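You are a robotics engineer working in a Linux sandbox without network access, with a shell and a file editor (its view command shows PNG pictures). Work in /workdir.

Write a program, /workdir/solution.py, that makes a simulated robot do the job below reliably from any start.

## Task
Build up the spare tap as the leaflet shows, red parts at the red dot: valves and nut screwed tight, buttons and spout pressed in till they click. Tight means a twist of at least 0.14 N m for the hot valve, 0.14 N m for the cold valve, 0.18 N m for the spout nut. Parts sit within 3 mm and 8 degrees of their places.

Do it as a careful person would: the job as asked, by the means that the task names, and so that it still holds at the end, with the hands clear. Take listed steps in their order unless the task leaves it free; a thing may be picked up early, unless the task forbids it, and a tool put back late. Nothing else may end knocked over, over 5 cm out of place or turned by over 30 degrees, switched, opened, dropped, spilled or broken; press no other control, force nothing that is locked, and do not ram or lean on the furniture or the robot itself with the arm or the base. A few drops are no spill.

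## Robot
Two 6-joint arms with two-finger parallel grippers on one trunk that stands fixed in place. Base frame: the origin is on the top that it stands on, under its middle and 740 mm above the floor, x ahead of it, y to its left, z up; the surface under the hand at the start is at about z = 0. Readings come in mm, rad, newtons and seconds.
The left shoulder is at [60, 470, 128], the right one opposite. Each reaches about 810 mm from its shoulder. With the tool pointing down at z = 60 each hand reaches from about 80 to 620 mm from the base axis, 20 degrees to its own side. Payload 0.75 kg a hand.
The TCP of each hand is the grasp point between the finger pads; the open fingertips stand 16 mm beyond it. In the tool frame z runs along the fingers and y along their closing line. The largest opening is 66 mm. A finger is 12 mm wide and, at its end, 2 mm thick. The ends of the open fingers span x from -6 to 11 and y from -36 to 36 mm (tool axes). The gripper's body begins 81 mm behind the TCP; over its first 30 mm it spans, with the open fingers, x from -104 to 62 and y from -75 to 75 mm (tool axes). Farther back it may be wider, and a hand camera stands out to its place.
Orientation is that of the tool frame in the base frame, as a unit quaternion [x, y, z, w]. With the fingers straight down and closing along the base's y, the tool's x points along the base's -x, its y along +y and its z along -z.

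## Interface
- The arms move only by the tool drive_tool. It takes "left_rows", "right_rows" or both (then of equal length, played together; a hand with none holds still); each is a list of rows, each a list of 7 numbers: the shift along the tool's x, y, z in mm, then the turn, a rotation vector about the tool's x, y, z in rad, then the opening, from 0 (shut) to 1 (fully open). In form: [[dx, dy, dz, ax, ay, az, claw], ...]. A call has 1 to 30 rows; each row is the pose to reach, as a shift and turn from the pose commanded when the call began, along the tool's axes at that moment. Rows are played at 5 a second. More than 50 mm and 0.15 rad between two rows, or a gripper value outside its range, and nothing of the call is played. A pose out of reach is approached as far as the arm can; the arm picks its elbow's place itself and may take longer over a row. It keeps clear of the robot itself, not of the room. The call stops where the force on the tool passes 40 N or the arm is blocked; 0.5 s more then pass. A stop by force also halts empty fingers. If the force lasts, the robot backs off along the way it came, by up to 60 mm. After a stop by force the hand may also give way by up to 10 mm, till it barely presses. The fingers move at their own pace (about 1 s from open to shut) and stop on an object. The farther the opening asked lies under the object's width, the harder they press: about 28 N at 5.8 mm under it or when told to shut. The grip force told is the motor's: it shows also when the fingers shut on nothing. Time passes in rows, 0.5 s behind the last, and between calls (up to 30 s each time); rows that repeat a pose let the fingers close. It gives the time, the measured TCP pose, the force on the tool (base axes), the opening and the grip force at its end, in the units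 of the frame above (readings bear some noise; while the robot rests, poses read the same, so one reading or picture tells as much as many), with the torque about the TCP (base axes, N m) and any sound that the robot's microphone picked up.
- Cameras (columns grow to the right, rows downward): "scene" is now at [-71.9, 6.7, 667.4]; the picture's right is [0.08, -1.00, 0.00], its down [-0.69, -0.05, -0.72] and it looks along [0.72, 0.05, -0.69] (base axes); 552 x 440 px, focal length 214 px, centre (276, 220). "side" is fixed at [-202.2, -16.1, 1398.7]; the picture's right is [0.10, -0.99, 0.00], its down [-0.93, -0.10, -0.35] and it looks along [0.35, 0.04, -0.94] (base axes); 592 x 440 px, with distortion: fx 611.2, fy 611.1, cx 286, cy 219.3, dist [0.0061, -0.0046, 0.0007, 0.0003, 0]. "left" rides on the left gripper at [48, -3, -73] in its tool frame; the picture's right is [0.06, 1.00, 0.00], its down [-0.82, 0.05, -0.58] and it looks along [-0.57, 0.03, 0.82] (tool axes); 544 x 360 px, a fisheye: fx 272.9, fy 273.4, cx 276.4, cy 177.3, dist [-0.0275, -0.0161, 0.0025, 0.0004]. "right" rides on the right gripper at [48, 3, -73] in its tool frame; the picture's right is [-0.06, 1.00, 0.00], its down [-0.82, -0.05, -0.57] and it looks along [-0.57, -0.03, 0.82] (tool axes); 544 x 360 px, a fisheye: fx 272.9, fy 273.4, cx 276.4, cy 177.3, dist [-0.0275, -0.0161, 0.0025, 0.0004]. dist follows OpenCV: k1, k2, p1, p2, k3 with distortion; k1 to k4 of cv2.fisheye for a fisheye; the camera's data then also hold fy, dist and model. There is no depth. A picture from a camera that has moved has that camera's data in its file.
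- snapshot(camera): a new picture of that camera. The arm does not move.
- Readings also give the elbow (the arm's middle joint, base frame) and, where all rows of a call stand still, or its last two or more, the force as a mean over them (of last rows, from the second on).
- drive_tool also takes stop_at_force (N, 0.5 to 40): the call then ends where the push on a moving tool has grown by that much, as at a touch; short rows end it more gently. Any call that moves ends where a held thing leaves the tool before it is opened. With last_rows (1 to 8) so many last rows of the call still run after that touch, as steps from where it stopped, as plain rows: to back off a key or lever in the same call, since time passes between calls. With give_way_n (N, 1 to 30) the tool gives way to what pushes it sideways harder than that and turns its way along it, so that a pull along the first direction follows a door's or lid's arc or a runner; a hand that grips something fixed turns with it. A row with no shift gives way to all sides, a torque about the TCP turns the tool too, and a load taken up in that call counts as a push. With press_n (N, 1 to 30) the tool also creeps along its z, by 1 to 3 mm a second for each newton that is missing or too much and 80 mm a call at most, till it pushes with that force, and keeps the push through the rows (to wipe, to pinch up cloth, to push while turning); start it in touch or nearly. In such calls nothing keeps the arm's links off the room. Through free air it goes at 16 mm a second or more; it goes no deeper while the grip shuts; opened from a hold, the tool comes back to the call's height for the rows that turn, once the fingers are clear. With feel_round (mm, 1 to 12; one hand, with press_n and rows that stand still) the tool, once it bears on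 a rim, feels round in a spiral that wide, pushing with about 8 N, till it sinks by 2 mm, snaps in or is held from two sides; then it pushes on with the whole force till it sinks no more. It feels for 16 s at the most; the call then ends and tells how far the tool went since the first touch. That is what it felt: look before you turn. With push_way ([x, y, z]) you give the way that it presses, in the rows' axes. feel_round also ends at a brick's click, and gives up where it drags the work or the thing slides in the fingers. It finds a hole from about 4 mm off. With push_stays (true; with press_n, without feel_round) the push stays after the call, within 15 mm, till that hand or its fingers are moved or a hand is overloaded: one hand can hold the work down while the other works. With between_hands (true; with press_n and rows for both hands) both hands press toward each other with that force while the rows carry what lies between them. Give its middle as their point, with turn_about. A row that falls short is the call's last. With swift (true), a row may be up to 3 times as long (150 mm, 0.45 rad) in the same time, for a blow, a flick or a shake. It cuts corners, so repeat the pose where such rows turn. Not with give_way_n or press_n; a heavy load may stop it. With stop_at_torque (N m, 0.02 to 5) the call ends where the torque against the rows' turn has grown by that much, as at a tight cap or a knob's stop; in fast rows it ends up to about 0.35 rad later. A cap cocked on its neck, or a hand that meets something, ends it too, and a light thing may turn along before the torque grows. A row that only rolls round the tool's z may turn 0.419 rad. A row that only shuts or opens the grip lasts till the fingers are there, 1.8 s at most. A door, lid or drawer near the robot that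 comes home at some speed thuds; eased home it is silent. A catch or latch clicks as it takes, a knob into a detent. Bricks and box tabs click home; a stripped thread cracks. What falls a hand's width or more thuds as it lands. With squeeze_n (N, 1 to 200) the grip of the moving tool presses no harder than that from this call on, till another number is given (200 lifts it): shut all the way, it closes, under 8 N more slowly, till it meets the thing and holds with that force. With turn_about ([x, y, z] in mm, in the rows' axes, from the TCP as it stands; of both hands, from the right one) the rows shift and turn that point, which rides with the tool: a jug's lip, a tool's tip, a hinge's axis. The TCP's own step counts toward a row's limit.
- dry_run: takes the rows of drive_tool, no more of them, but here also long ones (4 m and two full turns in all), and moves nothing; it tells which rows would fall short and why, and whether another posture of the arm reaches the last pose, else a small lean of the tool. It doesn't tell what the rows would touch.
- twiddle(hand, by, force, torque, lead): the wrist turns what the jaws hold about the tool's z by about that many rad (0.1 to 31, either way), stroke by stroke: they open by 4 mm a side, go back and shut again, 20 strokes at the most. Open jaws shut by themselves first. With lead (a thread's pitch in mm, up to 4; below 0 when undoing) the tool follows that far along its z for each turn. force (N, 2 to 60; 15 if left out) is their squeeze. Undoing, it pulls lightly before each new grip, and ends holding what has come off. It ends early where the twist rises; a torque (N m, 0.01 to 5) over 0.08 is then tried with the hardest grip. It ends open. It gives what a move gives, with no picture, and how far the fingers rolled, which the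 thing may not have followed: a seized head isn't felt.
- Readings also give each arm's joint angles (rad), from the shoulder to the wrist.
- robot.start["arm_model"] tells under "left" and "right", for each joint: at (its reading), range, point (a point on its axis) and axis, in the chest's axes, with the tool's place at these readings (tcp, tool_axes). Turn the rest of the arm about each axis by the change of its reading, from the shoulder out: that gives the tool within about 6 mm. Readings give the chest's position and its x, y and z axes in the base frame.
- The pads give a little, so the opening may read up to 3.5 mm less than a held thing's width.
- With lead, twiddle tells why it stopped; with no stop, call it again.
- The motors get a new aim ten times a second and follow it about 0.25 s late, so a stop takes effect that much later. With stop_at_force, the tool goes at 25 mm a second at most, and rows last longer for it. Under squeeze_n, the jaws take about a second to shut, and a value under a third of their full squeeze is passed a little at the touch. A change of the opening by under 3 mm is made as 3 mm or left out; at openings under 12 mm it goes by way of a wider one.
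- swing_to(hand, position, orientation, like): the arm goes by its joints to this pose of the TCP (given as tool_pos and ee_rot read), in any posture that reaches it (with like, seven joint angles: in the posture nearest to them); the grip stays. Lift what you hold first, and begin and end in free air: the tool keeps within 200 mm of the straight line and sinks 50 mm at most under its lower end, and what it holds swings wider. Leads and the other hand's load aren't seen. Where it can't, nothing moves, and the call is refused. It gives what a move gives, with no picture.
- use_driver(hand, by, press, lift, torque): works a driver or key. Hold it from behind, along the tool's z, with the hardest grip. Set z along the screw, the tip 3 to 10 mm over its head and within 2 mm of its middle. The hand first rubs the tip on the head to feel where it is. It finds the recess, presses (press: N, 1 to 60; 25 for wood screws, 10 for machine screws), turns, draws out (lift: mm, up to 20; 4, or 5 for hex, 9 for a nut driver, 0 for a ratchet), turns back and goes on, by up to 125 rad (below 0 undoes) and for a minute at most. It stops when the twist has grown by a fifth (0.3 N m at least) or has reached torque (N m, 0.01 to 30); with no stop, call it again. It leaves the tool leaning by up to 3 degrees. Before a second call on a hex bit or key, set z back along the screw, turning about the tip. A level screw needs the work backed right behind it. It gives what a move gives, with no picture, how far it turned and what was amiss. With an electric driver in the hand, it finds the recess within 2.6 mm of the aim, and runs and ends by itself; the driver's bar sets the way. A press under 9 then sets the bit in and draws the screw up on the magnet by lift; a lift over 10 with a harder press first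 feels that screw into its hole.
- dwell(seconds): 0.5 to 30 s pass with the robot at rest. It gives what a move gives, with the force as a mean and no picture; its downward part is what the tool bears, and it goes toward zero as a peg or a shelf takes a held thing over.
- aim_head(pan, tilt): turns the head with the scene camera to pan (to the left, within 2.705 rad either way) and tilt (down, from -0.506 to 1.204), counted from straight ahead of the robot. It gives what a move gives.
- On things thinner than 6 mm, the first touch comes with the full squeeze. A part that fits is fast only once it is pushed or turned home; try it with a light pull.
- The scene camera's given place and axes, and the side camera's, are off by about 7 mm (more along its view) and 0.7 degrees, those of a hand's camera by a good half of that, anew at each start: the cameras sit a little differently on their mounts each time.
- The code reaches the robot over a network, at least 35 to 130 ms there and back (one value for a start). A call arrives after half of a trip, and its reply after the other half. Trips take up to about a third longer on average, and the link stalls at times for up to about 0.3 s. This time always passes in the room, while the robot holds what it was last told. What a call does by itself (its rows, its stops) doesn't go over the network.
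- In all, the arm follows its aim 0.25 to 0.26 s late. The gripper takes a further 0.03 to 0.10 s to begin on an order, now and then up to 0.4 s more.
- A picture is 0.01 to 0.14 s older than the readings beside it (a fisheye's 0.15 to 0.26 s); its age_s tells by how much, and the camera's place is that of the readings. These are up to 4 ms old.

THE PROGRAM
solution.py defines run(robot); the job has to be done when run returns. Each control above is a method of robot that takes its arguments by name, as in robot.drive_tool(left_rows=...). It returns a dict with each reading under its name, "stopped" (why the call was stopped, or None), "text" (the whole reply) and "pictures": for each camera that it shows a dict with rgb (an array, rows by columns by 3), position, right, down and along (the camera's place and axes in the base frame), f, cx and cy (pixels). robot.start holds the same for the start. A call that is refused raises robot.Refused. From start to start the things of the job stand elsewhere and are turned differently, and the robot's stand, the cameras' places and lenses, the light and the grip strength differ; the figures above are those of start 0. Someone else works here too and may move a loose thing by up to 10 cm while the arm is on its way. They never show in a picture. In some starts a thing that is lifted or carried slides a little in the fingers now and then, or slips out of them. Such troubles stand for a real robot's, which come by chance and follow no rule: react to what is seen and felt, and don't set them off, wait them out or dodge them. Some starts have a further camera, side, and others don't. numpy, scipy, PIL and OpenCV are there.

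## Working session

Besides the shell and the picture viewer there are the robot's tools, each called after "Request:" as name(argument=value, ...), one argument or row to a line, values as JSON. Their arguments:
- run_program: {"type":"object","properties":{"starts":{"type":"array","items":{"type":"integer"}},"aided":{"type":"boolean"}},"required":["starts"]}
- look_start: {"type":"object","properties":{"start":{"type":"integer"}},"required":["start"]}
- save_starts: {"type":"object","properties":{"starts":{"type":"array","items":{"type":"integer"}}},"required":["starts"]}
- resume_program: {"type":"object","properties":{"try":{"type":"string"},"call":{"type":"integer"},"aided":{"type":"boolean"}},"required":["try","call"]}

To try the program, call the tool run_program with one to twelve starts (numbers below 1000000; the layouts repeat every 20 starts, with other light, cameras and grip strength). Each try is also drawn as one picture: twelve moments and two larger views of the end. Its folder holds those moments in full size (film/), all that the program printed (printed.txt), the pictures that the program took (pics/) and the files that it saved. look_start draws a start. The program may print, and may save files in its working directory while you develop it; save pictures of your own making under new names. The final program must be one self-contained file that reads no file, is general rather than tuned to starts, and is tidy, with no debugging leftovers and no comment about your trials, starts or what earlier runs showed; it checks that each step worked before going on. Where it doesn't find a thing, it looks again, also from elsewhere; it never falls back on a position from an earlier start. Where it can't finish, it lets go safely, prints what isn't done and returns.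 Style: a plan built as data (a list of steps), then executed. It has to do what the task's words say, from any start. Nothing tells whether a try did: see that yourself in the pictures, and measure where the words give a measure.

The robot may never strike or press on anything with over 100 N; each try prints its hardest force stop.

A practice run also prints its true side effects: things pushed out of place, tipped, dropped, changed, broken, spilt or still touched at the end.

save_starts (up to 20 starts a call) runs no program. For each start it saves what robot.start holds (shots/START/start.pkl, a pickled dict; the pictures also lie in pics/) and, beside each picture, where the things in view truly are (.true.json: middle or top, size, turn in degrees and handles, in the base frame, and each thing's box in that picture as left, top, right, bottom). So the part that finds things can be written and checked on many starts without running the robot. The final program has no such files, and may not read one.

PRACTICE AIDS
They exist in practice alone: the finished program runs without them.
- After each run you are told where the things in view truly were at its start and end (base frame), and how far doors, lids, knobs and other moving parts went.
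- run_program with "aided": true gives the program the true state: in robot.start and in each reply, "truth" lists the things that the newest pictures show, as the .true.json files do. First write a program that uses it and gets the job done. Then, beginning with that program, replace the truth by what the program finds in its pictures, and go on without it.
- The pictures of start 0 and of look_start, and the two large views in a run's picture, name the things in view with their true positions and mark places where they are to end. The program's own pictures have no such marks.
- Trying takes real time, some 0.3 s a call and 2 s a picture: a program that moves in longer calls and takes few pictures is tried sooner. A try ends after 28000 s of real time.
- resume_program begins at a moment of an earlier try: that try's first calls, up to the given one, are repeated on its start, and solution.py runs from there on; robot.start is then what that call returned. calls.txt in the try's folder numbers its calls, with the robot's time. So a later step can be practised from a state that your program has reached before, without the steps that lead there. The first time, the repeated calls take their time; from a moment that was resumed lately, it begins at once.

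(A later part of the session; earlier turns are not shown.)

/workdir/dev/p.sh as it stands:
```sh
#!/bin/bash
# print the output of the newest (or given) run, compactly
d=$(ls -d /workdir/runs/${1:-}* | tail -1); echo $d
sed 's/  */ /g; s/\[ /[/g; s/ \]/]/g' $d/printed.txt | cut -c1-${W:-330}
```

```bash
cd /workdir && dev/p.sh | sed 's/cpu [0-9.]*//'
```

```text
/workdir/runs/014_start0
 look 36 left call 98 match 0.44 corr [-0.76 -1.21 0.43] [-0.15 0.09 0.04] tcp [10.44 73.31 98.63] 
 valve rel [0.16 -0.21 -3.15] tilt [-0.52 0.07] m0.40/116
first tcp [10.44 73.31 98.63] q6 -8.7 lag [0.31 7.74 16.24 -1.92 -13.82 -7.84] F [-0.3 0.3 10.9] T [0.17 0.12 0.03] w 19.7 [323.0, 55.0, 113.0] -159.0 0
 look 37 left call 101 match 0.45 corr [-0.36 1.94 0.55] [0.09 0.14 -0.01] tcp [10.59 76.41 93.45] 
 valve rel [-0.05 -0. -2.93] tilt [-0.71 0.08] m0.45/166
back tcp [10.59 76.41 93.45] q6 128.4 lag [0.25 3.49 4.43 1.68 -1.74 0.63] F [-0.4 0.4 -0.1] T [-0.02 -0.04 -0.01] w 29.9 [323.0, 55.0, 113.0] -159.0 0
shut tcp [9.16 74.8 93.43] q6 128.4 lag [-3.16 2.93 5.36 -0.3 0.03 0.31] F [0.7 -1.6 -0.3] T [0.02 0.07 -0.08] w 23.5 [323.0, 55.0, 113.0] -148.0 0
fwd tcp [8.75 74.97 93.31] q6 94.5 lag [-3.48 2.15 7.21 -0.42 -5.15 -9.12] F [-1.9 1.9 3.8] T [0.02 0.07 0.09] w 23.5 [324.0, 55.0, 113.0] -178.0 1
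fwd tcp [9.15 75.98 92.91] q6 60.2 lag [-1.66 3.33 4.83 -0.27 -6.47 -10.54] F [-2.4 3.3 7.4] T [-0.09 -0.07 0.07] w 23.5 [324.0, 55.0, 113.0] 148.0 1
fwd tcp [9.64 76.82 92.94] q6 25.7 lag [-0.22 4.73 3.47 0.71 -7.92 -6.98] F [-1.1 2.2 1.] T [0.02 0.08 0.01] w 23.5 [324.0, 55.0, 113.0] 114.0 1
fwd tcp [10.81 77.29 92.66] q6 -8.8 lag [2.82 2.97 6.3 -0.41 -10.78 -5.2] F [0.3 2. 0.1] T [0.07 0.06 0.06] w 23.5 [324.0, 54.0, 112.0] 80.0 1
 look 38 left call 107 match 0.44 corr [-0.64 -1.2 0.07] [-0.19 -0.18 0.04] tcp [10.17 76.09 92.73] 
 valve rel [0.01 0.16 -2.85] tilt [0.12 0.16] m0.43/143
end tcp [10.17 76.09 92.73] q6 -8.8 lag [2.82 2.97 6.3 -0.41 -10.78 -5.2] F [0.3 2. 0.1] T [0.07 0.06 0.06] w 23.5 [324.0, 54.0, 112.0] 80.0 1
 look 39 left call 110 match 0.45 corr [-0.28 2.04 0.42] [0.1 0.1 -0.1] tcp [10.05 75.93 93.05] 
 valve rel [-0.34 0.17 -3.72] tilt [-0.34 0.] m0.46/166
back tcp [10.05 75.93 93.05] q6 128.1 lag [-0.36 3.08 6.32 -0.19 -1.22 5.88] F [0.6 -1.2 1.3] T [0.08 0.02 0.02] w 30.3 [323.0, 54.0, 112.0] 80.0 0
shut tcp [9.25 75.7 93.15] q6 128.4 lag [-2.73 4.14 4.92 1.71 -0.86 0.46] F [0.1 -1.9 0.6] T [-0.04 0.11 -0.04] w 24.1 [323.0, 55.0, 112.0] 91.0 0
fwd tcp [8.96 75.73 92.95] q6 94.4 lag [-2.8 4.68 4.28 1.09 -2.39 -6.01] F [-2.3 2.6 1.9] T [0. 0.07 0.07] w 23.5 [324.0, 55.0, 112.0] 62.0 0
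fwd tcp [9.18 76.4 92.55] q6 60.3 lag [-2.15 2.99 6.63 2.48 -8.61 -11.41] F [-1.5 3.7 8.6] T [-0.04 -0.02 0.05] w 23.5 [324.0, 55.0, 112.0] 28.0 1
fwd tcp [9.58 77.32 92.68] q6 25.9 lag [-0.23 4.48 5.42 2.12 -10.95 -11.04] F [-1.6 1.9 1.5] T [0.07 0.06 0.01] w 23.5 [324.0, 55.0, 112.0] -6.0 1
fwd tcp [10.75 77.46 92.33] q6 -8.5 lag [2.02 3.48 6.72 2.09 -10.67 -10.7] F [-0.4 0.9 1.6] T [0.04 0.06 0.05] w 23.5 [324.0, 55.0, 112.0] -40.0 1
 look 40 left call 116 match 0.45 corr [-0.55 -1.48 0.1] [-0.13 -0.09 0.07] tcp [10.2 75.97 92.43] 
 valve rel [-0.11 0.26 -3.95] tilt [0.26 -0.01] m0.43/138
end tcp [10.2 75.97 92.43] q6 -8.5 lag [2.02 3.48 6.72 2.09 -10.67 -10.7] F [-0.4 0.9 1.6] T [0.04 0.06 0.05] w 23.5 [324.0, 55.0, 112.0] -40.0 1
 look 41 left call 119 match 0.45 corr [-0.14 1.61 0.5] [0.12 0.09 -0.03] tcp [11.07 76.97 90.48] 
 valve rel [-0.36 0.15 -3.94] tilt [-0.21 -0.08] m0.46/170
back tcp [11.07 76.97 90.48] q6 128.4 lag [3. 3.03 -0.22 -0.37 3.33 -0.47] F [0.2 -0.4 -0.1] T [0.01 -0.01 -0.01] w 30.3 [323.0, 55.0, 112.0] -40.0 0
shut tcp [11.07 76.97 90.48] q6 128.6 lag [3.02 3.06 -0.26 -0.41 3.38 -3.24] F [1.5 -1.3 0.8] T [0.05 0.01 0.01] w 26.2 [324.0, 55.0, 112.0] -40.0 0
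fwd tcp [11.25 76.44 90.21] q6 94.7 lag [1.48 2.47 0.76 2.97 3.78 -12.51] F [0.1 0.5 0.7] T [-0.1 0.03 0.06] w 26.2 [323.0, 55.0, 111.0] -73.0 0
fwd tcp [11.01 76.16 89.92] q6 60.0 lag [0.49 2.21 1.14 3.89 2.96 -6.67] F [1. -1.8 0.2] T [-0.04 -0.01 0.04] w 26.2 [323.0, 55.0, 111.0] -108.0 0
fwd tcp [10.76 75.34 89.62] q6 26.0 lag [0.67 0.28 4.25 0.27 1.34 -12.05] F [0.3 -1.1 -0.2] T [0.02 0.01 0.01] w 26.2 [323.0, 55.0, 111.0] -142.0 0
fwd tcp [10.4 74.82 89.36] q6 -8.7 lag [-0.38 -1.07 6.43 0.1 -0.66 -7.1] F [0.2 0.2 0.3] T [-0.04 -0.03 0.02] w 26.2 [323.0, 55.0, 111.0] -176.0 0
 look 42 left call 125 match 0.43 corr [0.3 -1.8 0.46] [-0.15 0.09 0.05] tcp [10.7 73.02 89.82] 
 valve rel [-0.31 0.13 -5.02] tilt [-0.11 0.04] m0.40/159
end tcp [10.7 73.02 89.82] q6 -8.7 lag [-0.38 -1.07 6.43 0.1 -0.66 -7.1] F [0.2 0.2 0.3] T [-0.04 -0.03 0.02] w 26.2 [323.0, 55.0, 111.0] -176.0 0
 look 43 left call 128 match 0.45 corr [-0.44 1.55 0.21] [0.07 0.1 -0.04] tcp [9.76 75.95 89.44] 
 valve rel [-0.45 0.07 -4.84] tilt [-0.29 0.09] m0.45/174
back tcp [9.76 75.95 89.44] q6 128.0 lag [-0.11 -1.17 5.81 -0.42 -4.61 6.27] F [0.1 -1.3 0.5] T [0.1 0.03 -0.01] w 30.3 [323.0, 55.0, 111.0] -176.0 0
shut tcp [9.77 75.94 89.45] q6 128.1 lag [-0.12 0.33 3.35 -0.39 -1.66 5.13] F [-0.8 0.1 -0.3] T [0.04 0.02 -0.04] w 26.9 [323.0, 55.0, 111.0] -176.0 0
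fwd tcp [10.04 75.88 89.25] q6 94.7 lag [-0.06 -1.15 6.11 0.62 -4.8 -11.98] F [0.3 0.6 -0.1] T [0.18 0.06 0.05] w 26.9 [323.0, 55.0, 111.0] 150.0 0
fwd tcp [10.2 75.96 89.08] q6 60.1 lag [0.67 0.28 4.03 -0.17 -2.87 -7.99] F [0.6 0.8 -0.2] T [0.16 0.05 0.04] w 26.9 [323.0, 55.0, 111.0] 116.0 0
fwd tcp [10.54 75.74 88.92] q6 25.5 lag [0.68 -1.66 7.57 0.82 -5.84 -3.99] F [-0.6 0.5 -0.2] T [0.07 0.01 0.01] w 26.9 [323.0, 55.0, 111.0] 81.0 0
fwd tcp [10.78 75.76 88.77] q6 -8.7 lag [1.33 -1.63 7.82 0.38 -5.99 -6.57] F [-0.1 -0.4 0.5] T [0.05 0.06 0.01] w 26.9 [323.0, 55.0, 110.0] 47.0 1
 look 44 left call 134 match 0.44 corr [-0.41 -1.42 0.11] [-0.09 -0.04 0.08] tcp [10.37 74.34 88.88] 
 valve rel [-0.18 0.05 -5.54] tilt [0.23 0.04] m0.38/164
end tcp [10.37 74.34 88.88] q6 -8.7 lag [1.33 -1.63 7.82 0.38 -5.99 -6.57] F [-0.1 -0.4 0.5] T [0.05 0.06 0.01] w 26.9 [323.0, 55.0, 110.0] 47.0 1
 look 45 left call 137 match 0.44 corr [0.05 1.5 0.25] [0.09 0.1 -0.06] tcp [10.9 75.9 88.97] 
 valve rel [-0.33 0.09 -5.69] tilt [-0.34 0.12] m0.41/171
back tcp [10.9 75.9 88.97] q6 127.9 lag [1.46 -0.47 5.96 -0.26 -1.54 7.88] F [1.3 -1.7 1.6] T [0.08 0.03 -0.02] w 29.6 [323.0, 55.0, 110.0] 47.0 0
shut tcp [9.68 75.1 88.85] q6 128.1 lag [-0.64 -0.49 5.6 -2.38 -1.03 4.93] F [1.3 -2.9 1.1] T [0.02 0. 0.] w 23.5 [323.0, 55.0, 110.0] 41.0 0
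fwd tcp [9.33 75.34 88.68] q6 94.3 lag [-1.1 -0.32 5.59 -1.75 -3.75 -5.66] F [-1.8 0.7 -1.5] T [-0.12 -0.02 0.05] w 23.5 [323.0, 55.0, 110.0] 7.0 0
fwd tcp [10.27 75.5 88.53] q6 60.0 lag [0.57 0. 5.4 -1.22 -2.3 -5.92] F [0.1 -0.1 0.9] T [-0.03 0.1 0.02] w 23.5 [324.0, 55.0, 110.0] -27.0 1
fwd tcp [10.51 75.79 88.46] q6 25.7 lag [1.76 -1.47 8.4 -2.13 -7.04 -8.3] F [-0.5 1.8 -0.5] T [-0.14 0.01 0.03] w 23.5 [324.0, 55.0, 110.0] -61.0 1
fwd tcp [11.15 76.49 88.04] q6 -8.6 lag [3.45 0.49 4.48 -1.5 -3.96 -8.58] F [0.7 0.7 0.2] T [0.06 0.05 0.] w 23.5 [324.0, 55.0, 110.0] -96.0 1
 look 46 left call 143 match 0.44 corr [-0.87 -1.18 0.11] [-0.09 -0.12 0.03] tcp [10.28 75.31 88.14] 
 valve rel [-0.25 0.34 -5.91] tilt [0.33 0.2] m0.43/143
end tcp [10.28 75.31 88.14] q6 -8.6 lag [3.45 0.49 4.48 -1.5 -3.96 -8.58] F [0.7 0.7 0.2] T [0.06 0.05 0.] w 23.5 [324.0, 55.0, 110.0] -96.0 1
 look 47 left call 146 match 0.45 corr [-0.21 1.38 0.16] [0.04 0.08 -0.04] tcp [10.84 76.61 88.19] 
 valve rel [-0.35 0.02 -6.59] tilt [-0.28 0.13] m0.45/172
back tcp [10.84 76.61 88.19] q6 128.1 lag [2.22 -0.75 6.62 1.66 -3.96 5.51] F [0.7 -0.8 -0.1] T [0.08 0. -0.02] w 30.3 [323.0, 55.0, 110.0] -96.0 0
shut tcp [9.5 75.1 88.18] q6 128.1 lag [-0.91 -1.19 7.36 -0.33 -2.13 5.5] F [0.1 -1.5 0.2] T [0. -0.01 -0.04] w 23.8 [323.0, 55.0, 110.0] -87.0 0
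fwd tcp [9.22 75.25 88.01] q6 94.5 lag [-0.63 -1.27 7.72 -1.8 -4.9 -7.76] F [-1.4 0.6 5.3] T [0.01 0.01 0.05] w 23.5 [324.0, 55.0, 109.0] -117.0 0
fwd tcp [9.73 76. 87.98] q6 60.0 lag [0.42 0.73 5.06 -0.17 -4.36 -6.26] F [-0.4 2.4 3.1] T [0.01 0. 0.05] w 23.5 [324.0, 55.0, 109.0] -152.0 1
fwd tcp [10.52 76.4 87.83] q6 25.7 lag [2.99 -0.26 6.93 -2.1 -6.81 -7.06] F [-0.1 1.1 4.9] T [-0.01 0.03 0.01] w 23.5 [324.0, 55.0, 109.0] 174.0 1
fwd tcp [10.9 76.9 87.51] q6 -8.6 lag [3.96 1.75 3.25 -1.49 -4. -8.07] F [0.1 0.8 0.1] T [0.02 0.09 0.06] w 23.5 [324.0, 55.0, 109.0] 140.0 1
 look 48 left call 152 match 0.44 corr [-0.29 -1.35 0.12] [-0.1 -0.08 0.] tcp [10.61 75.55 87.63] 
 valve rel [-0.16 0.21 -6.88] tilt [0.2 0.27] m0.41/142
end tcp [10.61 75.55 87.63] q6 -8.6 lag [3.96 1.75 3.25 -1.49 -4. -8.07] F [0.1 0.8 0.1] T [0.02 0.09 0.06] w 23.5 [324.0, 55.0, 109.0] 140.0 1
 look 49 left call 155 match 0.46 corr [-0.28 1.49 0.22] [0.1 0.06 -0.02] tcp [10.3 76.55 87.34] 
 valve rel [-0.41 0.09 -7.56] tilt [-0.19 0.1] m0.45/172
back tcp [10.3 76.55 87.34] q6 128.1 lag [1.96 0.02 4.84 -0.38 -2.86 5.58] F [0.6 0.2 0.1] T [0. -0.02 0.] w 30.3 [323.0, 55.0, 109.0] 140.0 0
shut tcp [10.4 76.54 87.34] q6 128.1 lag [2.13 -0.19 5.18 -0.38 -3.01 5.75] F [-0.2 0.6 3.1] T [-0.04 0.01 -0.03] w 26.2 [323.0, 55.0, 109.0] 141.0 0
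fwd tcp [10.58 76.17 87.1] q6 94.2 lag [2.03 0.35 4.3 -0.27 -0.78 -3.34] F [-0.5 -0.6 0.6] T [0.02 -0.01 0.] w 26.2 [323.0, 55.0, 109.0] 107.0 0
fwd tcp [10.65 75.82 86.96] q6 60.1 lag [1.94 1.28 3.08 -0.6 1.54 -8.56] F [-0.8 -1. 0.] T [0.05 0.04 0.03] w 26.2 [323.0, 55.0, 109.0] 73.0 0
fwd tcp [10.3 75.3 86.93] q6 25.8 lag [0.46 0.84 4.46 0.29 0.48 -9.82] F [-0.6 0.3 0.5] T [-0.06 -0.05 0.04] w 26.2 [323.0, 55.0, 108.0] 39.0 0
fwd tcp [10.56 75.6 86.79] q6 -8.8 lag [1.32 0.86 4.71 0.17 -0.94 -5.39] F [0.1 -0.6 0.4] T [-0.02 0.03 0.05] w 23.5 [324.0, 54.0, 108.0] 20.0 0
 look 50 left call 161 match 0.44 corr [0.05 -0.77 -0.14] [-0.18 -0.02 0.07] tcp [10.61 74.83 86.65] 
 valve rel [-0.17 0.21 -7.44] tilt [0.07 -0.05] m0.41/146
end tcp [10.61 74.83 86.65] q6 -8.8 lag [1.32 0.86 4.71 0.17 -0.94 -5.39] F [0.1 -0.6 0.4] T [-0.02 0.03 0.05] w 23.5 [324.0, 54.0, 108.0] 20.0 0
 look 51 left call 164 match 0.45 corr [-0.2 1.78 0.11] [0.03 0.07 0.01] tcp [10.53 76.84 86.75] 
 valve rel [-0.43 0.1 -8.22] tilt [-0.13 -0.14] m0.44/170
back tcp [10.53 76.84 86.75] q6 128.1 lag [0.83 -0.9 7.61 1.67 -4.81 5.71] F [0.4 -0.1 0.1] T [-0.02 0. -0.02] w 30.3 [323.0, 54.0, 108.0] 20.0 0
shut tcp [10.85 77.21 86.56] q6 128.1 lag [1.76 1.12 3.61 1.76 -0.82 5.1] F [0.3 0.2 2.8] T [0.03 0.06 -0.01] w 26.2 [323.0, 54.0, 108.0] 20.0 0
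fwd tcp [11.38 76.54 86.37] q6 94.5 lag [1.6 1.02 3.82 3.14 2.04 -8.03] F [1.7 -3.4 -0.1] T [0.14 0.1 0.01] w 26.2 [323.0, 54.0, 108.0] -13.0 0
fwd tcp [11.11 75.72 86.26] q6 60.2 lag [0.52 0.63 4.78 2.89 2.6 -10.52] F [2.2 -4.2 0.2] T [0.05 0.06 0.05] w 26.2 [323.0, 55.0, 108.0] -47.0 0
fwd tcp [10.84 75.45 86.03] q6 26.0 lag [0.38 0.36 5.13 1.71 1.79 -12.53] F [0.7 -1.3 0.3] T [-0.04 -0.01 0.05] w 26.2 [323.0, 55.0, 108.0] -82.0 0
fwd tcp [10.06 75. 85.81] q6 -8.6 lag [-1.04 0.43 4.95 1.05 1.12 -8.91] F [1.1 -1.2 0.4] T [0.02 0.04 0.01] w 26.2 [323.0, 55.0, 108.0] -116.0 0
 look 52 left call 170 match 0.44 corr [0.51 -1.66 0.39] [-0.1 0.08 0.03] tcp [10.57 73.35 86.2] 
 valve rel [-0.25 0.09 -8.96] tilt [-0.07 0.08] m0.37/162
end tcp [10.57 73.35 86.2] q6 -8.6 lag [-1.04 0.43 4.95 1.05 1.12 -8.91] F [1.1 -1.2 0.4] T [0.02 0.04 0.01] w 26.2 [323.0, 55.0, 108.0] -116.0 0
 look 53 left call 173 match 0.45 corr [-0.43 1.18 0.08] [0.12 0.04 -0.08] tcp [10.08 75.46 85.65] 
 valve rel [-0.46 -0.02 -8.74] tilt [-0.19 0.13] m0.42/173
back tcp [10.08 75.46 85.65] q6 128.1 lag [-0.62 -0.44 5.01 1.86 -0.69 5.51] F [1. -1.6 1.5] T [0.04 0.03 0.01] w 30.3 [323.0, 55.0, 108.0] -116.0 0
shut tcp [9.89 75.64 85.36] q6 128.5 lag [-1.5 0.39 2.65 3.75 0.86 -1.22] F [0.2 -1.6 1.5] T [-0.01 -0.05 -0.02] w 26.9 [323.0, 55.0, 108.0] -116.0 0
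fwd tcp [10.03 75.63 85.21] q6 94.5 lag [-0.4 0.92 2.03 1.78 1.43 -7.91] F [0.8 0.7 -0.1] T [-0.03 0. 0.05] w 26.9 [323.0, 55.0, 108.0] -149.0 0
fwd tcp [10.07 75.72 84.87] q6 60.2 lag [-0.81 0.76 1.94 3.38 0.79 -9.93] F [-0.7 1.9 3.2] T [-0.22 -0.02 0.03] w 26.9 [323.0, 55.0, 107.0] 176.0 0
fwd tcp [10.3 75.84 84.74] q6 25.7 lag [0.32 1.66 0.73 2.02 1.93 -8.22] F [-0.7 0.1 0.3] T [-0.13 -0.03 0.01] w 26.9 [323.0, 55.0, 107.0] 142.0 0
fwd tcp [10.43 75.87 84.5] q6 -8.7 lag [0.15 -0.69 4.57 3.18 -2.8 -7.03] F [0.5 -0.2 -1.2] T [-0.05 0.01 0.01] w 26.9 [323.0, 55.0, 107.0] 107.0 0
 look 54 left call 179 match 0.44 corr [-0.19 -1.28 0.25] [-0.18 -0.01 0.07] tcp [10.23 74.58 84.75] 
 valve rel [-0.2 0.13 -8.99] tilt [0.23 0.11] m0.40/167
end tcp [10.23 74.58 84.75] q6 -8.7 lag [0.15 -0.69 4.57 3.18 -2.8 -7.03] F [0.5 -0.2 -1.2] T [-0.05 0.01 0.01] w 26.9 [323.0, 55.0, 107.0] 107.0 0
checkpoint v3 after call 179
 look 55 left call 181 match 0.44 corr [0.05 -0. -0.01] [-0.01 0. 0.01] tcp [10.29 74.6 84.73] 
 valve rel [-0.3 0.07 -9.3] tilt [0.35 0.05] m0.37/167
tight tcp [10.29 74.6 84.73] q6 -11.1 lag [0.62 -0.55 4.3 2.02 -2.5 -5.83] F [-0.6 0.1 0.] T [-0.05 -0.02 0.03] w 26.9 [323.0, 55.0, 107.0] 105.0 0
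 look 56 left call 183 match 0.43 corr [-0.03 -0.01 -0.05] [0.02 0.03 -0.] tcp [10.26 74.61 84.69] 
 valve rel [-0.31 0.16 -9.28] tilt [0.13 0.01] m0.42/164
tight tcp [10.26 74.61 84.69] q6 -13.3 lag [0.81 0.99 1.78 1.55 0.55 -7.78] F [-0.6 1. 0.] T [-0.02 -0.02 0.04] w 26.9 [323.0, 55.0, 107.0] 103.0 0
 look 57 left call 185 match 0.42 corr [-0.02 -0.06 -0.01] [-0. 0.02 0.] tcp [10.25 74.56 84.68] 
 valve rel [-0.27 0.12 -9.4] tilt [0.16 -0.05] m0.43/155
tight tcp [10.25 74.56 84.68] q6 -15.4 lag [0.57 0.56 2.49 2.13 -0.3 -10.93] F [0.9 0.2 0.5] T [-0.04 0.02 0.02] w 26.9 [323.0, 55.0, 107.0] 101.0 0
 look 58 left call 187 match 0.43 corr [-0.02 -0.03 -0.01] [0.01 0.04 0.04] tcp [10.23 74.54 84.68] 
 valve rel [-0.24 0.08 -9.33] tilt [0.13 -0.05] m0.42/159
tight tcp [10.23 74.54 84.68] q6 -17.7 lag [0.02 1.51 0.94 3.48 1.59 -10.04] F [0. 1.2 -0.5] T [-0.03 0. 0.01] w 26.9 [323.0, 55.0, 107.0] 98.0 0
 look 59 left call 189 match 0.43 corr [-0.05 0.01 -0.03] [0.01 0.02 -0.01] tcp [10.18 74.57 84.63] 
 valve rel [-0.16 0.12 -9.27] tilt [0.11 -0.03] m0.43/159
tight tcp [10.18 74.57 84.63] q6 -20.2 lag [0.52 1.53 0.89 2.25 1.63 -6.55] F [-0.1 -0.6 -0.3] T [0. -0.01 0.03] w 26.9 [323.0, 55.0, 107.0] 96.0 0
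 look 60 left call 191 match 0.43 corr [0.12 -0.04 0.06] [-0.04 0.01 0.01] tcp [10.2 74.55 84.67] 
 valve rel [0. 0.2 -9.24] tilt [0.07 -0.08] m0.42/157
tight tcp [10.2 74.55 84.67] q6 -22.3 lag [0.37 -0.12 3.57 2.22 -1.89 -9.89] F [-0.4 1.8 -0.1] T [-0.07 -0.06 0.03] w 26.9 [323.0, 55.0, 107.0] 94.0 0
 look 61 left call 193 match 0.43 corr [-0.1 -0.05 0.01] [-0.02 0.01 -0.03] tcp [10.21 74.62 84.57] 
 valve rel [0.05 0.28 -9.05] tilt [0.1 -0.02] m0.41/161
tight tcp [10.21 74.62 84.57] q6 -24.6 lag [1.17 -0.09 3.15 0.96 -1.53 -10.44] F [0.5 -0.5 0.1] T [0.01 -0.03 0.05] w 26.9 [323.0, 55.0, 107.0] 91.0 0
 look 62 left call 195 match 0.42 corr [-0.09 -0.02 -0.01] [-0. 0.02 0.] tcp [10.13 74.62 84.58] 
 valve rel [-0.07 0.33 -8.75] tilt [0.04 -0.01] m0.40/161
tight tcp [10.13 74.62 84.58] q6 -26.9 lag [0.67 0.9 1.56 2.17 0.42 -9.89] F [0.4 -1.5 0.6] T [-0.04 0. 0.02] w 26.9 [323.0, 55.0, 107.0] 89.0 0
 look 63 left call 197 match 0.43 corr [-0.05 -0.04 -0.] [-0.02 0.01 -0.01] tcp [10.08 74.59 84.57] 
 valve rel [-0.22 0.43 -8.49] tilt [0.14 0.05] m0.41/161
tight tcp [10.08 74.59 84.57] q6 -29.0 lag [0.43 0.46 2.28 2.77 -0.44 -12.05] F [0.4 -0.4 -0.2] T [0.05 -0.03 -0.01] w 26.9 [323.0, 55.0, 107.0] 87.0 0
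 look 64 left call 199 match 0.44 corr [0.03 0.08 0.03] [-0.01 0.02 0.01] tcp [10.12 74.6 84.59] 
 valve rel [0.04 0.58 -8.79] tilt [0.26 0.04] m0.42/161
tight tcp [10.12 74.6 84.59] q6 -31.8 lag [0.8 -0.05 3.11 1.59 -1.05 -3.42] F [-0.1 -0.2 -0.5] T [-0.01 -0.03 0.03] w 26.9 [323.0, 55.0, 107.0] 84.0 0
```

```bash
cd /workdir && ls && ls src dev runs && wc -l src/*.py dev/*.py && cat src/a_geometry.py src/b_picture.py
```

```text
__pycache__
dev
pics
runs
shots
solution.py
src
start0
tl.py
v
dev:
L.pkl
P1.pkl
acc.py
acc2.py
base0.py
build.sh
devfoot.py
eyes0.pkl
eyes1.pkl
fing0.py
fing1.py
fing2.py
fing3.py
fr0.py
fr1.py
geo.py
kin0.py
kin1.py
kit0.py
kit1.py
lib.py
mont.py
ov0.py
p.sh
t.py
vl.py
x1.py
x2.py
x3.py
x4.py
x5.py

runs:
002_start11
003_start0
004_start0
005_start0
006_start0
007_start0
008_start0
009_start0
010_start0
011_start0
012_start0
013_start0
014_start0

src:
a_geometry.py
b_picture.py
c_kit.py
d_arm.py
e_bench.py
  237 src/a_geometry.py
  159 src/b_picture.py
   93 src/c_kit.py
  253 src/d_arm.py
  108 src/e_bench.py
   49 dev/acc.py
    8 dev/acc2.py
   39 dev/base0.py
  118 dev/devfoot.py
   15 dev/fing0.py
   17 dev/fing1.py
   25 dev/fing2.py
   73 dev/fing3.py
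   17 dev/fr0.py
   25 dev/fr1.py
   39 dev/geo.py
   30 dev/kin0.py
   23 dev/kin1.py
   58 dev/kit0.py
  103 dev/kit1.py
   41 dev/lib.py
   26 dev/mont.py
   23 dev/ov0.py
   11 dev/t.py
   13 dev/vl.py
   32 dev/x1.py
   21 dev/x2.py
   18 dev/x3.py
   22 dev/x4.py
   30 dev/x5.py
 1726 total
import cv2
import numpy as np
from scipy.linalg import block_diag
from scipy.ndimage import gaussian_filter1d, maximum_filter
from scipy.spatial import ConvexHull
from scipy.spatial.transform import Rotation

# ---------------------------------------------------------------------------
# Poses: 4 x 4 matrices, in mm
# ---------------------------------------------------------------------------

X, Y, Z = np.eye(3)


def rot(vector):
    return cv2.Rodrigues(np.array(vector, float))[0]


def rotvec(matrix):
    return Rotation.from_matrix(matrix[:3, :3]).as_rotvec()


def pose(place=(0, 0, 0), axes=None):
    result = np.eye(4)
    result[:3, 3] = place
    if axes is not None:
        result[:3, :3] = axes[:3, :3]
    return result


def inverse(p):
    return pose(-p[:3, :3].T @ p[:3, 3], p[:3, :3].T)


def apply(p, points):
    return np.asarray(points, float) @ p[:3, :3].T + p[:3, 3]


def unit(v):
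    return v / (np.linalg.norm(v, axis=-1, keepdims=True) + 1e-12)


def nudge(step, about):
    """The motion that turns by step[3:] about a point and then shifts by step[:3]."""
    turn = rot(step[3:])
    return pose(about + step[:3] - turn @ about, turn)


def step_to(start, end):
    """The shift and the turn that lead from one pose to another."""
    return np.r_[end[:3, 3] - start[:3, 3], rotvec(end[:3, :3] @ start[:3, :3].T)]


def stepped(start, step):
    return nudge(step, start[:3, 3]) @ start


def turn_onto(a, b):
    """The least rotation that takes the direction a to the direction b."""
    axis = np.cross(a, b)
    return rot(unit(axis) * np.arctan2(np.linalg.norm(axis), a @ b))


def along(place, direction):
    """A pose at a place with its z axis in a direction."""
    return pose(place, turn_onto(Z, unit(np.array(direction, float))))


def angle_between(a, b):
    return float(np.arctan2(np.linalg.norm(np.cross(a, b)), a @ b))


def wrap(angle, period=2 * np.pi):
    return (angle + period / 2) % period - period / 2


def heading(direction):
    return float(np.arctan2(direction[1], direction[0]))


# ---------------------------------------------------------------------------
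# Solids: each tells the edges that it shows to an eye, and what it hides
# ---------------------------------------------------------------------------

def line_samples(a, b, outward, eye, spacing):
    """Rows of (point, tangent, outward) along a straight edge, about evenly spread for the eye."""
    count = int(np.clip(angle_between(a - eye, b - eye) / spacing, 1, 60))
    share = ((np.arange(count) + 0.5) / count)[:, None]
    near, far = np.linalg.norm(a - eye), np.linalg.norm(b - eye)
    share = share * near / (share * near + (1 - share) * far)
    return np.hstack([a + share * (b - a), np.tile(np.r_[unit(b - a), outward], (count, 1))])


class Turned:
    """A solid of revolution about its z axis.

    The profile is a list of (radius, height), running up the outside and down the inside;
    a third number marks a corner that shows as a rim.
    """

    def __init__(self, profile, frame=None, outline=True):
        self.frame = np.eye(4) if frame is None else frame
        self.outline = outline
        self.corners = np.array([corner[:2] for corner in profile], float)
        self.rims = [i for i, corner in enumerate(profile) if len(corner) > 2]
        run = np.roll(self.corners, -1, 0) - self.corners
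        self.normals = unit(np.c_[run[:, 1], -run[:, 0]])
        low, high = self.corners[:, 1].min(), self.corners[:, 1].max()
        self.middle = np.array([0, 0, (low + high) / 2])
        self.size = np.hypot(self.corners[:, 0].max(), (high - low) / 2)

    def edges(self, eye, spacing):
        found = []
        for i in self.rims:
            r, z = self.corners[i]
            count = int(np.clip(2 * np.pi * r / np.linalg.norm(eye - z * Z) / spacing, 8, 96))
            a = np.arange(count) * 2 * np.pi / count
            radial = np.c_[np.cos(a), np.sin(a), np.zeros(count)]
            out = unit(self.normals[i] + self.normals[i - 1])
            found.append(np.hstack([r * radial + z * Z, np.cross(Z, radial), out[0] * radial + out[1] * Z]))
        if self.outline:
            reach = np.hypot(eye[0], eye[1])
            for (r0, z0), (r1, z1), (nr, nz) in zip(self.corners, self.corners[1:], self.normals):
                if nr > 0.5 and abs(z1 - z0) > 1.9 and reach > 1e-6:
                    cosine = (nr * r0 + nz * (z0 - eye[2])) / (nr * reach)
                    for side in (-1, 1) if abs(cosine) < 0.95 else ():
                        a = heading(eye) + side * np.arccos(cosine)
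                        radial = np.array([np.cos(a), np.sin(a), 0])
                        found.append(line_samples(r0 * radial + z0 * Z, r1 * radial + z1 * Z,
                                                  nr * radial + nz * Z, eye, spacing))
        return found

    def hides(self, eye, points):
        run = eye - points
        r0, z0 = self.corners.T
        r1, z1 = np.roll(self.corners, -1, 0).T
        z1 = np.where(abs(z1 - z0) < 1e-3, z0 + 1e-3, z1)
        slope = (r1 - r0) / (z1 - z0)
        start, growth = r0 + slope * (points[:, 2:] - z0), slope * run[:, 2:]
        a = (run[:, :2] ** 2).sum(1)[:, None] - growth ** 2
        b = (points[:, :2] * run[:, :2]).sum(1)[:, None] - start * growth
        c = (points[:, :2] ** 2).sum(1)[:, None] - start ** 2
        square = b * b - a * c
        root = np.sqrt(np.maximum(square, 0))
        hidden = np.zeros(len(points), bool)
        for sign in (-1, 1):
            t = (sign * root - b) / np.where(abs(a) < 1e-9, 1e-9, a)
            share = (points[:, 2:] + t * run[:, 2:] - z0) / (z1 - z0)
            hidden |= ((square > 0) & (t > 0) & (t < 1) & (share >= 0) & (share <= 1)).any(1)
        return hidden


class Ball:
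    def __init__(self, middle, radius):
        self.frame, self.middle, self.size = pose(middle), np.zeros(3), radius
        self.corners = np.array([[radius, 0.0]])

    def edges(self, eye, spacing):
        distance = np.linalg.norm(eye)
        a = np.arange(16) * np.pi / 8
        sine = min(self.size / distance, 1)
        axes = turn_onto(Z, eye / distance)
        radial = np.c_[np.cos(a), np.sin(a), np.zeros(16)]
        outward = radial * np.sqrt(1 - sine ** 2) + sine * Z
        return [np.hstack([v @ axes.T for v in (self.size * outward, np.cross(Z, radial), outward)])]

    def hides(self, eye, points):
        way = unit(eye - points)
        depth = (points * way).sum(1)
        return (depth < 0) & ((points ** 2).sum(1) - depth ** 2 < self.size ** 2)


class Block:
    """A convex solid, given by its corners, and the pairs of points between which it shows edges."""

    def __init__(self, corners, lines=(), frame=None):
        self.frame = np.eye(4) if frame is None else frame
        self.corners = np.array(corners, float)
        self.planes = np.unique(ConvexHull(self.corners).equations.round(6), axis=0)
        self.middle = self.corners.mean(0)
        self.size = np.linalg.norm(self.corners - self.middle, axis=1).max()
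        self.lines = []
        for a, b in np.array(lines, float).reshape(-1, 2, 3):
            touching = abs(self.planes @ np.r_[(a + b) / 2, 1]) < 1e-3
            self.lines.append((a, b, unit(self.planes[touching, :3].sum(0))))

    def edges(self, eye, spacing):
        return [line_samples(a, b, outward, eye, 2 * spacing) for a, b, outward in self.lines]

    def hides(self, eye, points):
        outside = points @ self.planes[:, :3].T + self.planes[:, 3]
        rate = (eye - points) @ self.planes[:, :3].T
        t = -outside / np.where(abs(rate) < 1e-9, 1e-9, rate)
        enter = np.where(rate < 0, t, 0).max(1)
        leave = np.where(rate >= 0, t, 1).min(1)
        return np.maximum(enter, 0) < np.minimum(leave, 1)


def prism(outline, low, high, uprights=True):
    top = [(x, y, high) for x, y in outline]
    foot = [(x, y, low) for x, y in outline]
    return Block(top + foot, list(zip(top, top[1:] + top[:1])) + (list(zip(top, foot)) if uprights else []))


def box(x0, x1, y0, y1, low, high, uprights=True):
    return prism([(x0, y0), (x1, y0), (x1, y1), (x0, y1)], low, high, uprights)


def rod(a, b, radius, outline=True):
    a, b = np.array(a, float), np.array(b, float)
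    length = np.linalg.norm(b - a)
    return Turned([(0, 0), (radius, 0), (radius, length), (0, length)], along(a, b - a), outline)


def edges_of(solids, place, eye, spacing):
    """Rows of (point, tangent, outward) on the edges of solids that stand at a place."""
    found = [np.zeros((0, 3, 3))]
    for solid in solids:
        frame = place @ solid.frame
        for rows in solid.edges(apply(inverse(frame), eye), spacing):
            rows = rows.reshape(-1, 3, 3) @ frame[:3, :3].T
            rows[:, 0] += frame[:3, 3]
            found.append(rows)
    return np.concatenate(found)


def hidden_by(solids, place, eye, points):
    hidden = np.zeros(len(points), bool)
    sight = unit(points - eye)
    for solid in solids:
        frame = place @ solid.frame
        middle = apply(frame, solid.middle) - eye
        near = ~hidden & (middle @ middle - (sight @ middle) ** 2 < solid.size ** 2)
        if near.any():
            back = inverse(frame)
            hidden[near] = solid.hides(apply(back, eye), apply(back, points[near]))
    return hidden


# ---------------------------------------------------------------------------
# Pictures, and the fitting of edges to them
# ---------------------------------------------------------------------------

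COLOUR_AXES = np.array([[1 / 3, 1 / 3, 1 / 3], [1.0, -1.0, 0.0], [0.35, 0.35, -0.7]], np.float32)
STEP = 0.5  # px between the samples across an edge
SCATTER = np.random.default_rng(0).standard_normal((120000, 6))


class Picture:
    """A picture of a hand's fisheye camera. eye is the camera's pose; it starts as the robot tells it."""

    def __init__(self, shot):
        self.rgb = np.asarray(shot["rgb"])
        self.focal = np.array([shot["f"], shot["fy"]])
        self.centre = np.array([shot["cx"], shot["cy"]])
        self.bending = [*shot["dist"][::-1], 1]
        axes = np.array([shot["right"], shot["down"], shot["along"]], float).T
        self.eye = pose(shot["position"], Rotation.from_matrix(axes).as_matrix())
        self.smooth = cv2.GaussianBlur(self.rgb.astype(np.float32), (0, 0), 0.6)
        self.tone = np.log(self.smooth + 0.2 * np.median(self.smooth) + 5) @ COLOUR_AXES.T
        self.maps = {}

    def pixels(self, points):
        seen = (points - self.eye[:3, 3]) @ self.eye[:3, :3]
        off = np.hypot(seen[..., :1], seen[..., 1:2]) + 1e-9
        angle = np.arctan2(off, seen[..., 2:])
        bent = angle * np.polyval(self.bending, np.minimum(angle, 1.3) ** 2)
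        return seen[..., :2] * (bent / off) * self.focal + self.centre

    def rays(self, pixels):
        flat = (np.asarray(pixels, float) - self.centre) / self.focal
        angle = off = np.linalg.norm(flat, axis=-1, keepdims=True) + 1e-9
        for _ in range(8):
            angle = off / np.polyval(self.bending, np.minimum(angle, 1.3) ** 2)
        return np.concatenate([flat * np.sin(angle) / off, np.cos(angle)], -1) @ self.eye[:3, :3].T

    def inside(self, pixels, margin=3):
        u, v = pixels[..., 0], pixels[..., 1]
        height, width = self.rgb.shape[:2]
        return ((u >= margin) & (u < width - 1 - margin) & (v >= margin) & (v < height - 1 - margin)
                & (np.hypot(u - self.centre[0], v - self.centre[1]) < 0.93 * self.focal[0]))

    def edge_maps(self, blur):
        """For each of eight directions across an edge, how strong such an edge is near each pixel."""
        if blur not in self.maps:
            gx, gy = (cv2.Sobel(self.tone, cv2.CV_32F, *d, scale=1 / 8) for d in ((1, 0), (0, 1)))
            slope = [np.linalg.norm(float(np.cos(a)) * gx + float(np.sin(a)) * gy, axis=-1)
                     for a in np.arange(8) * np.pi / 8]
            maps = []
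            for k in range(8):
                own = np.maximum(slope[k] - 1.3 * slope[k - 4] - 0.006, 0)
                near = cv2.GaussianBlur(own / (own + 0.04), (0, 0), blur)
                maps.append(near - cv2.GaussianBlur(near, (0, 0), 4 * blur))
            self.maps[blur] = np.array(maps) * (1 + blur)
        return self.maps[blur]

    def sample(self, pixels, image=None):
        pixels = np.asarray(pixels, np.float32)
        return cv2.remap(self.tone if image is None else image, pixels[..., 0], pixels[..., 1],
                         cv2.INTER_LINEAR, borderMode=cv2.BORDER_REPLICATE)


def in_sight(picture, points, scenery):
    """Which points are in the picture and not hidden by the scenery's pairs of solids and place."""
    seen = picture.inside(picture.pixels(points))
    for solids, place in scenery:
        seen[seen] = ~hidden_by(solids, place, picture.eye[:3, 3], points[seen])
    return seen


def visible_edges(picture, solids, place, scenery, spacing=0.012):
    rows = edges_of(solids, place, picture.eye[:3, 3], spacing)
    return rows[in_sight(picture, rows[:, 0] + 0.25 * rows[:, 2], [(solids, place), *scenery])]


def pixel_rates(picture, points, about):
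    """How far each point goes in the picture for each of the six parts of a small motion about a place."""
    ways = [np.broadcast_to(axis, points.shape) for axis in (X, Y, Z)]
    ways += [np.cross(axis, points - about) for axis in (X, Y, Z)]
    return (picture.pixels(points + 1e-4 * np.array(ways)) - picture.pixels(points)).transpose(1, 2, 0) / 1e-4


class Edges:
    """Edge samples in a picture: how strong an edge the picture has at each offset across them."""

    def __init__(self, picture, rows, reach, image=None):
        self.picture, self.points = picture, rows[:, 0]
        self.at = picture.pixels(self.points)
        lengthwise = unit(picture.pixels(self.points + 0.05 * rows[:, 1]) - self.at)
        self.across = lengthwise[:, ::-1] * [1, -1]
        self.offsets = np.arange(-reach, reach + STEP / 2, STEP)
        spots = self.at[:, None] + np.r_[-reach - STEP, self.offsets, reach + STEP][:, None] * self.across[:, None]
        tone = sum(picture.sample(spots + k * lengthwise[:, None], image) for k in (-1.2, 0, 1.2)) / 3
        slope = np.linalg.norm(tone[:, 2:] - tone[:, :-2], axis=-1) / (2 * STEP)
        strength = slope / (slope + 0.06)
        peak = np.maximum(strength - gaussian_filter1d(strength, 2.5 / STEP, axis=1, mode="nearest"), 0)
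        self.strength = peak / (peak + 0.12)

    def rates(self, about):
        return (pixel_rates(self.picture, self.points, about) * self.across[..., None]).sum(1)

    def match(self, shifts):
        """The strength of the edge that each sample meets after its shift."""
        weight = np.exp(-0.5 * ((self.offsets - shifts[:, None]) / 0.7) ** 2)
        return (self.strength * weight).sum(1) / (0.7 / STEP * np.sqrt(2 * np.pi))

    def pull(self, shifts, width):
        """Where the edges near these shifts lie, and how much each of them counts."""
        weight = self.strength ** 2 * np.exp(-0.5 * ((self.offsets - shifts[:, None]) / width) ** 2)
        mass = weight.sum(1)
        return (weight @ self.offsets + 1e-9 * shifts) / (mass + 1e-9), mass / (mass + 0.25)


def settle(edges, rates, prior, expected, widths):
    """The small motion that lays the samples on the picture's edges, and its information matrix.

    prior is the information matrix of the expected motion; widths is the narrowing reach of the pull.
    """
    step = np.zeros(len(prior))
    for width in widths:
        for _ in range(4):
            aims, weight = edges.pull(rates @ step, width)
            weighted = rates.T * weight / (2.0 * width) ** 2
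            known = weighted @ rates + prior
            step = np.linalg.solve(known, weighted @ aims + prior @ expected)
    return step, known


def sweep(picture, rows, about, steps, blur):
    """How well the edge samples lie on the picture's edges after each of many motions."""
    points = rows[:, 0]
    way = picture.pixels(points + 0.05 * rows[:, 1]) - picture.pixels(points)
    kind = np.round(np.arctan2(-way[:, 0], way[:, 1]) / np.pi * 8).astype(int) % 8
    maps = picture.edge_maps(blur)
    scores = []
    for part in np.array_split(steps, 1 + len(steps) * len(points) // 100000):
        turns = Rotation.from_rotvec(part[:, 3:]).as_matrix()
        pixels = picture.pixels((points - about) @ turns.transpose(0, 2, 1) + about + part[:, None, :3])
        u, v = np.clip(np.round(pixels).astype(int), 0, np.array(maps.shape[:0:-1]) - 1).transpose(2, 0, 1)
        scores.append((maps[kind, v, u] * picture.inside(pixels)).mean(1))
    return np.concatenate(scores)


def search(picture, rows, about, doubt):
    """The motion, out of those with the covariance doubt, that lays the samples best on the edges."""
    root = np.linalg.cholesky(doubt)
    blurred = np.sqrt(((pixel_rates(picture, rows[:, 0], about) @ root) ** 2).sum((1, 2)).mean())
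    best, reach = np.zeros((1, 6)), 1.3
    while blurred * reach > 1.5:
        blur = 3 if blurred * reach > 12 else 2 if blurred * reach > 5 else 1
        count = int(np.clip(25 * (blurred * reach) ** 2, 800, len(SCATTER)))
        tried = np.resize(best, (count, 6)) + reach * SCATTER[:count]
        scores = sweep(picture, rows[::1 + len(rows) // 200], about, tried @ root.T, blur)
        scores *= np.exp(-0.008 * (tried ** 2).sum(1))
        best, reach = tried[np.argsort(-scores)[:count // 150]], 0.35 * reach
    return root @ best[0]
```

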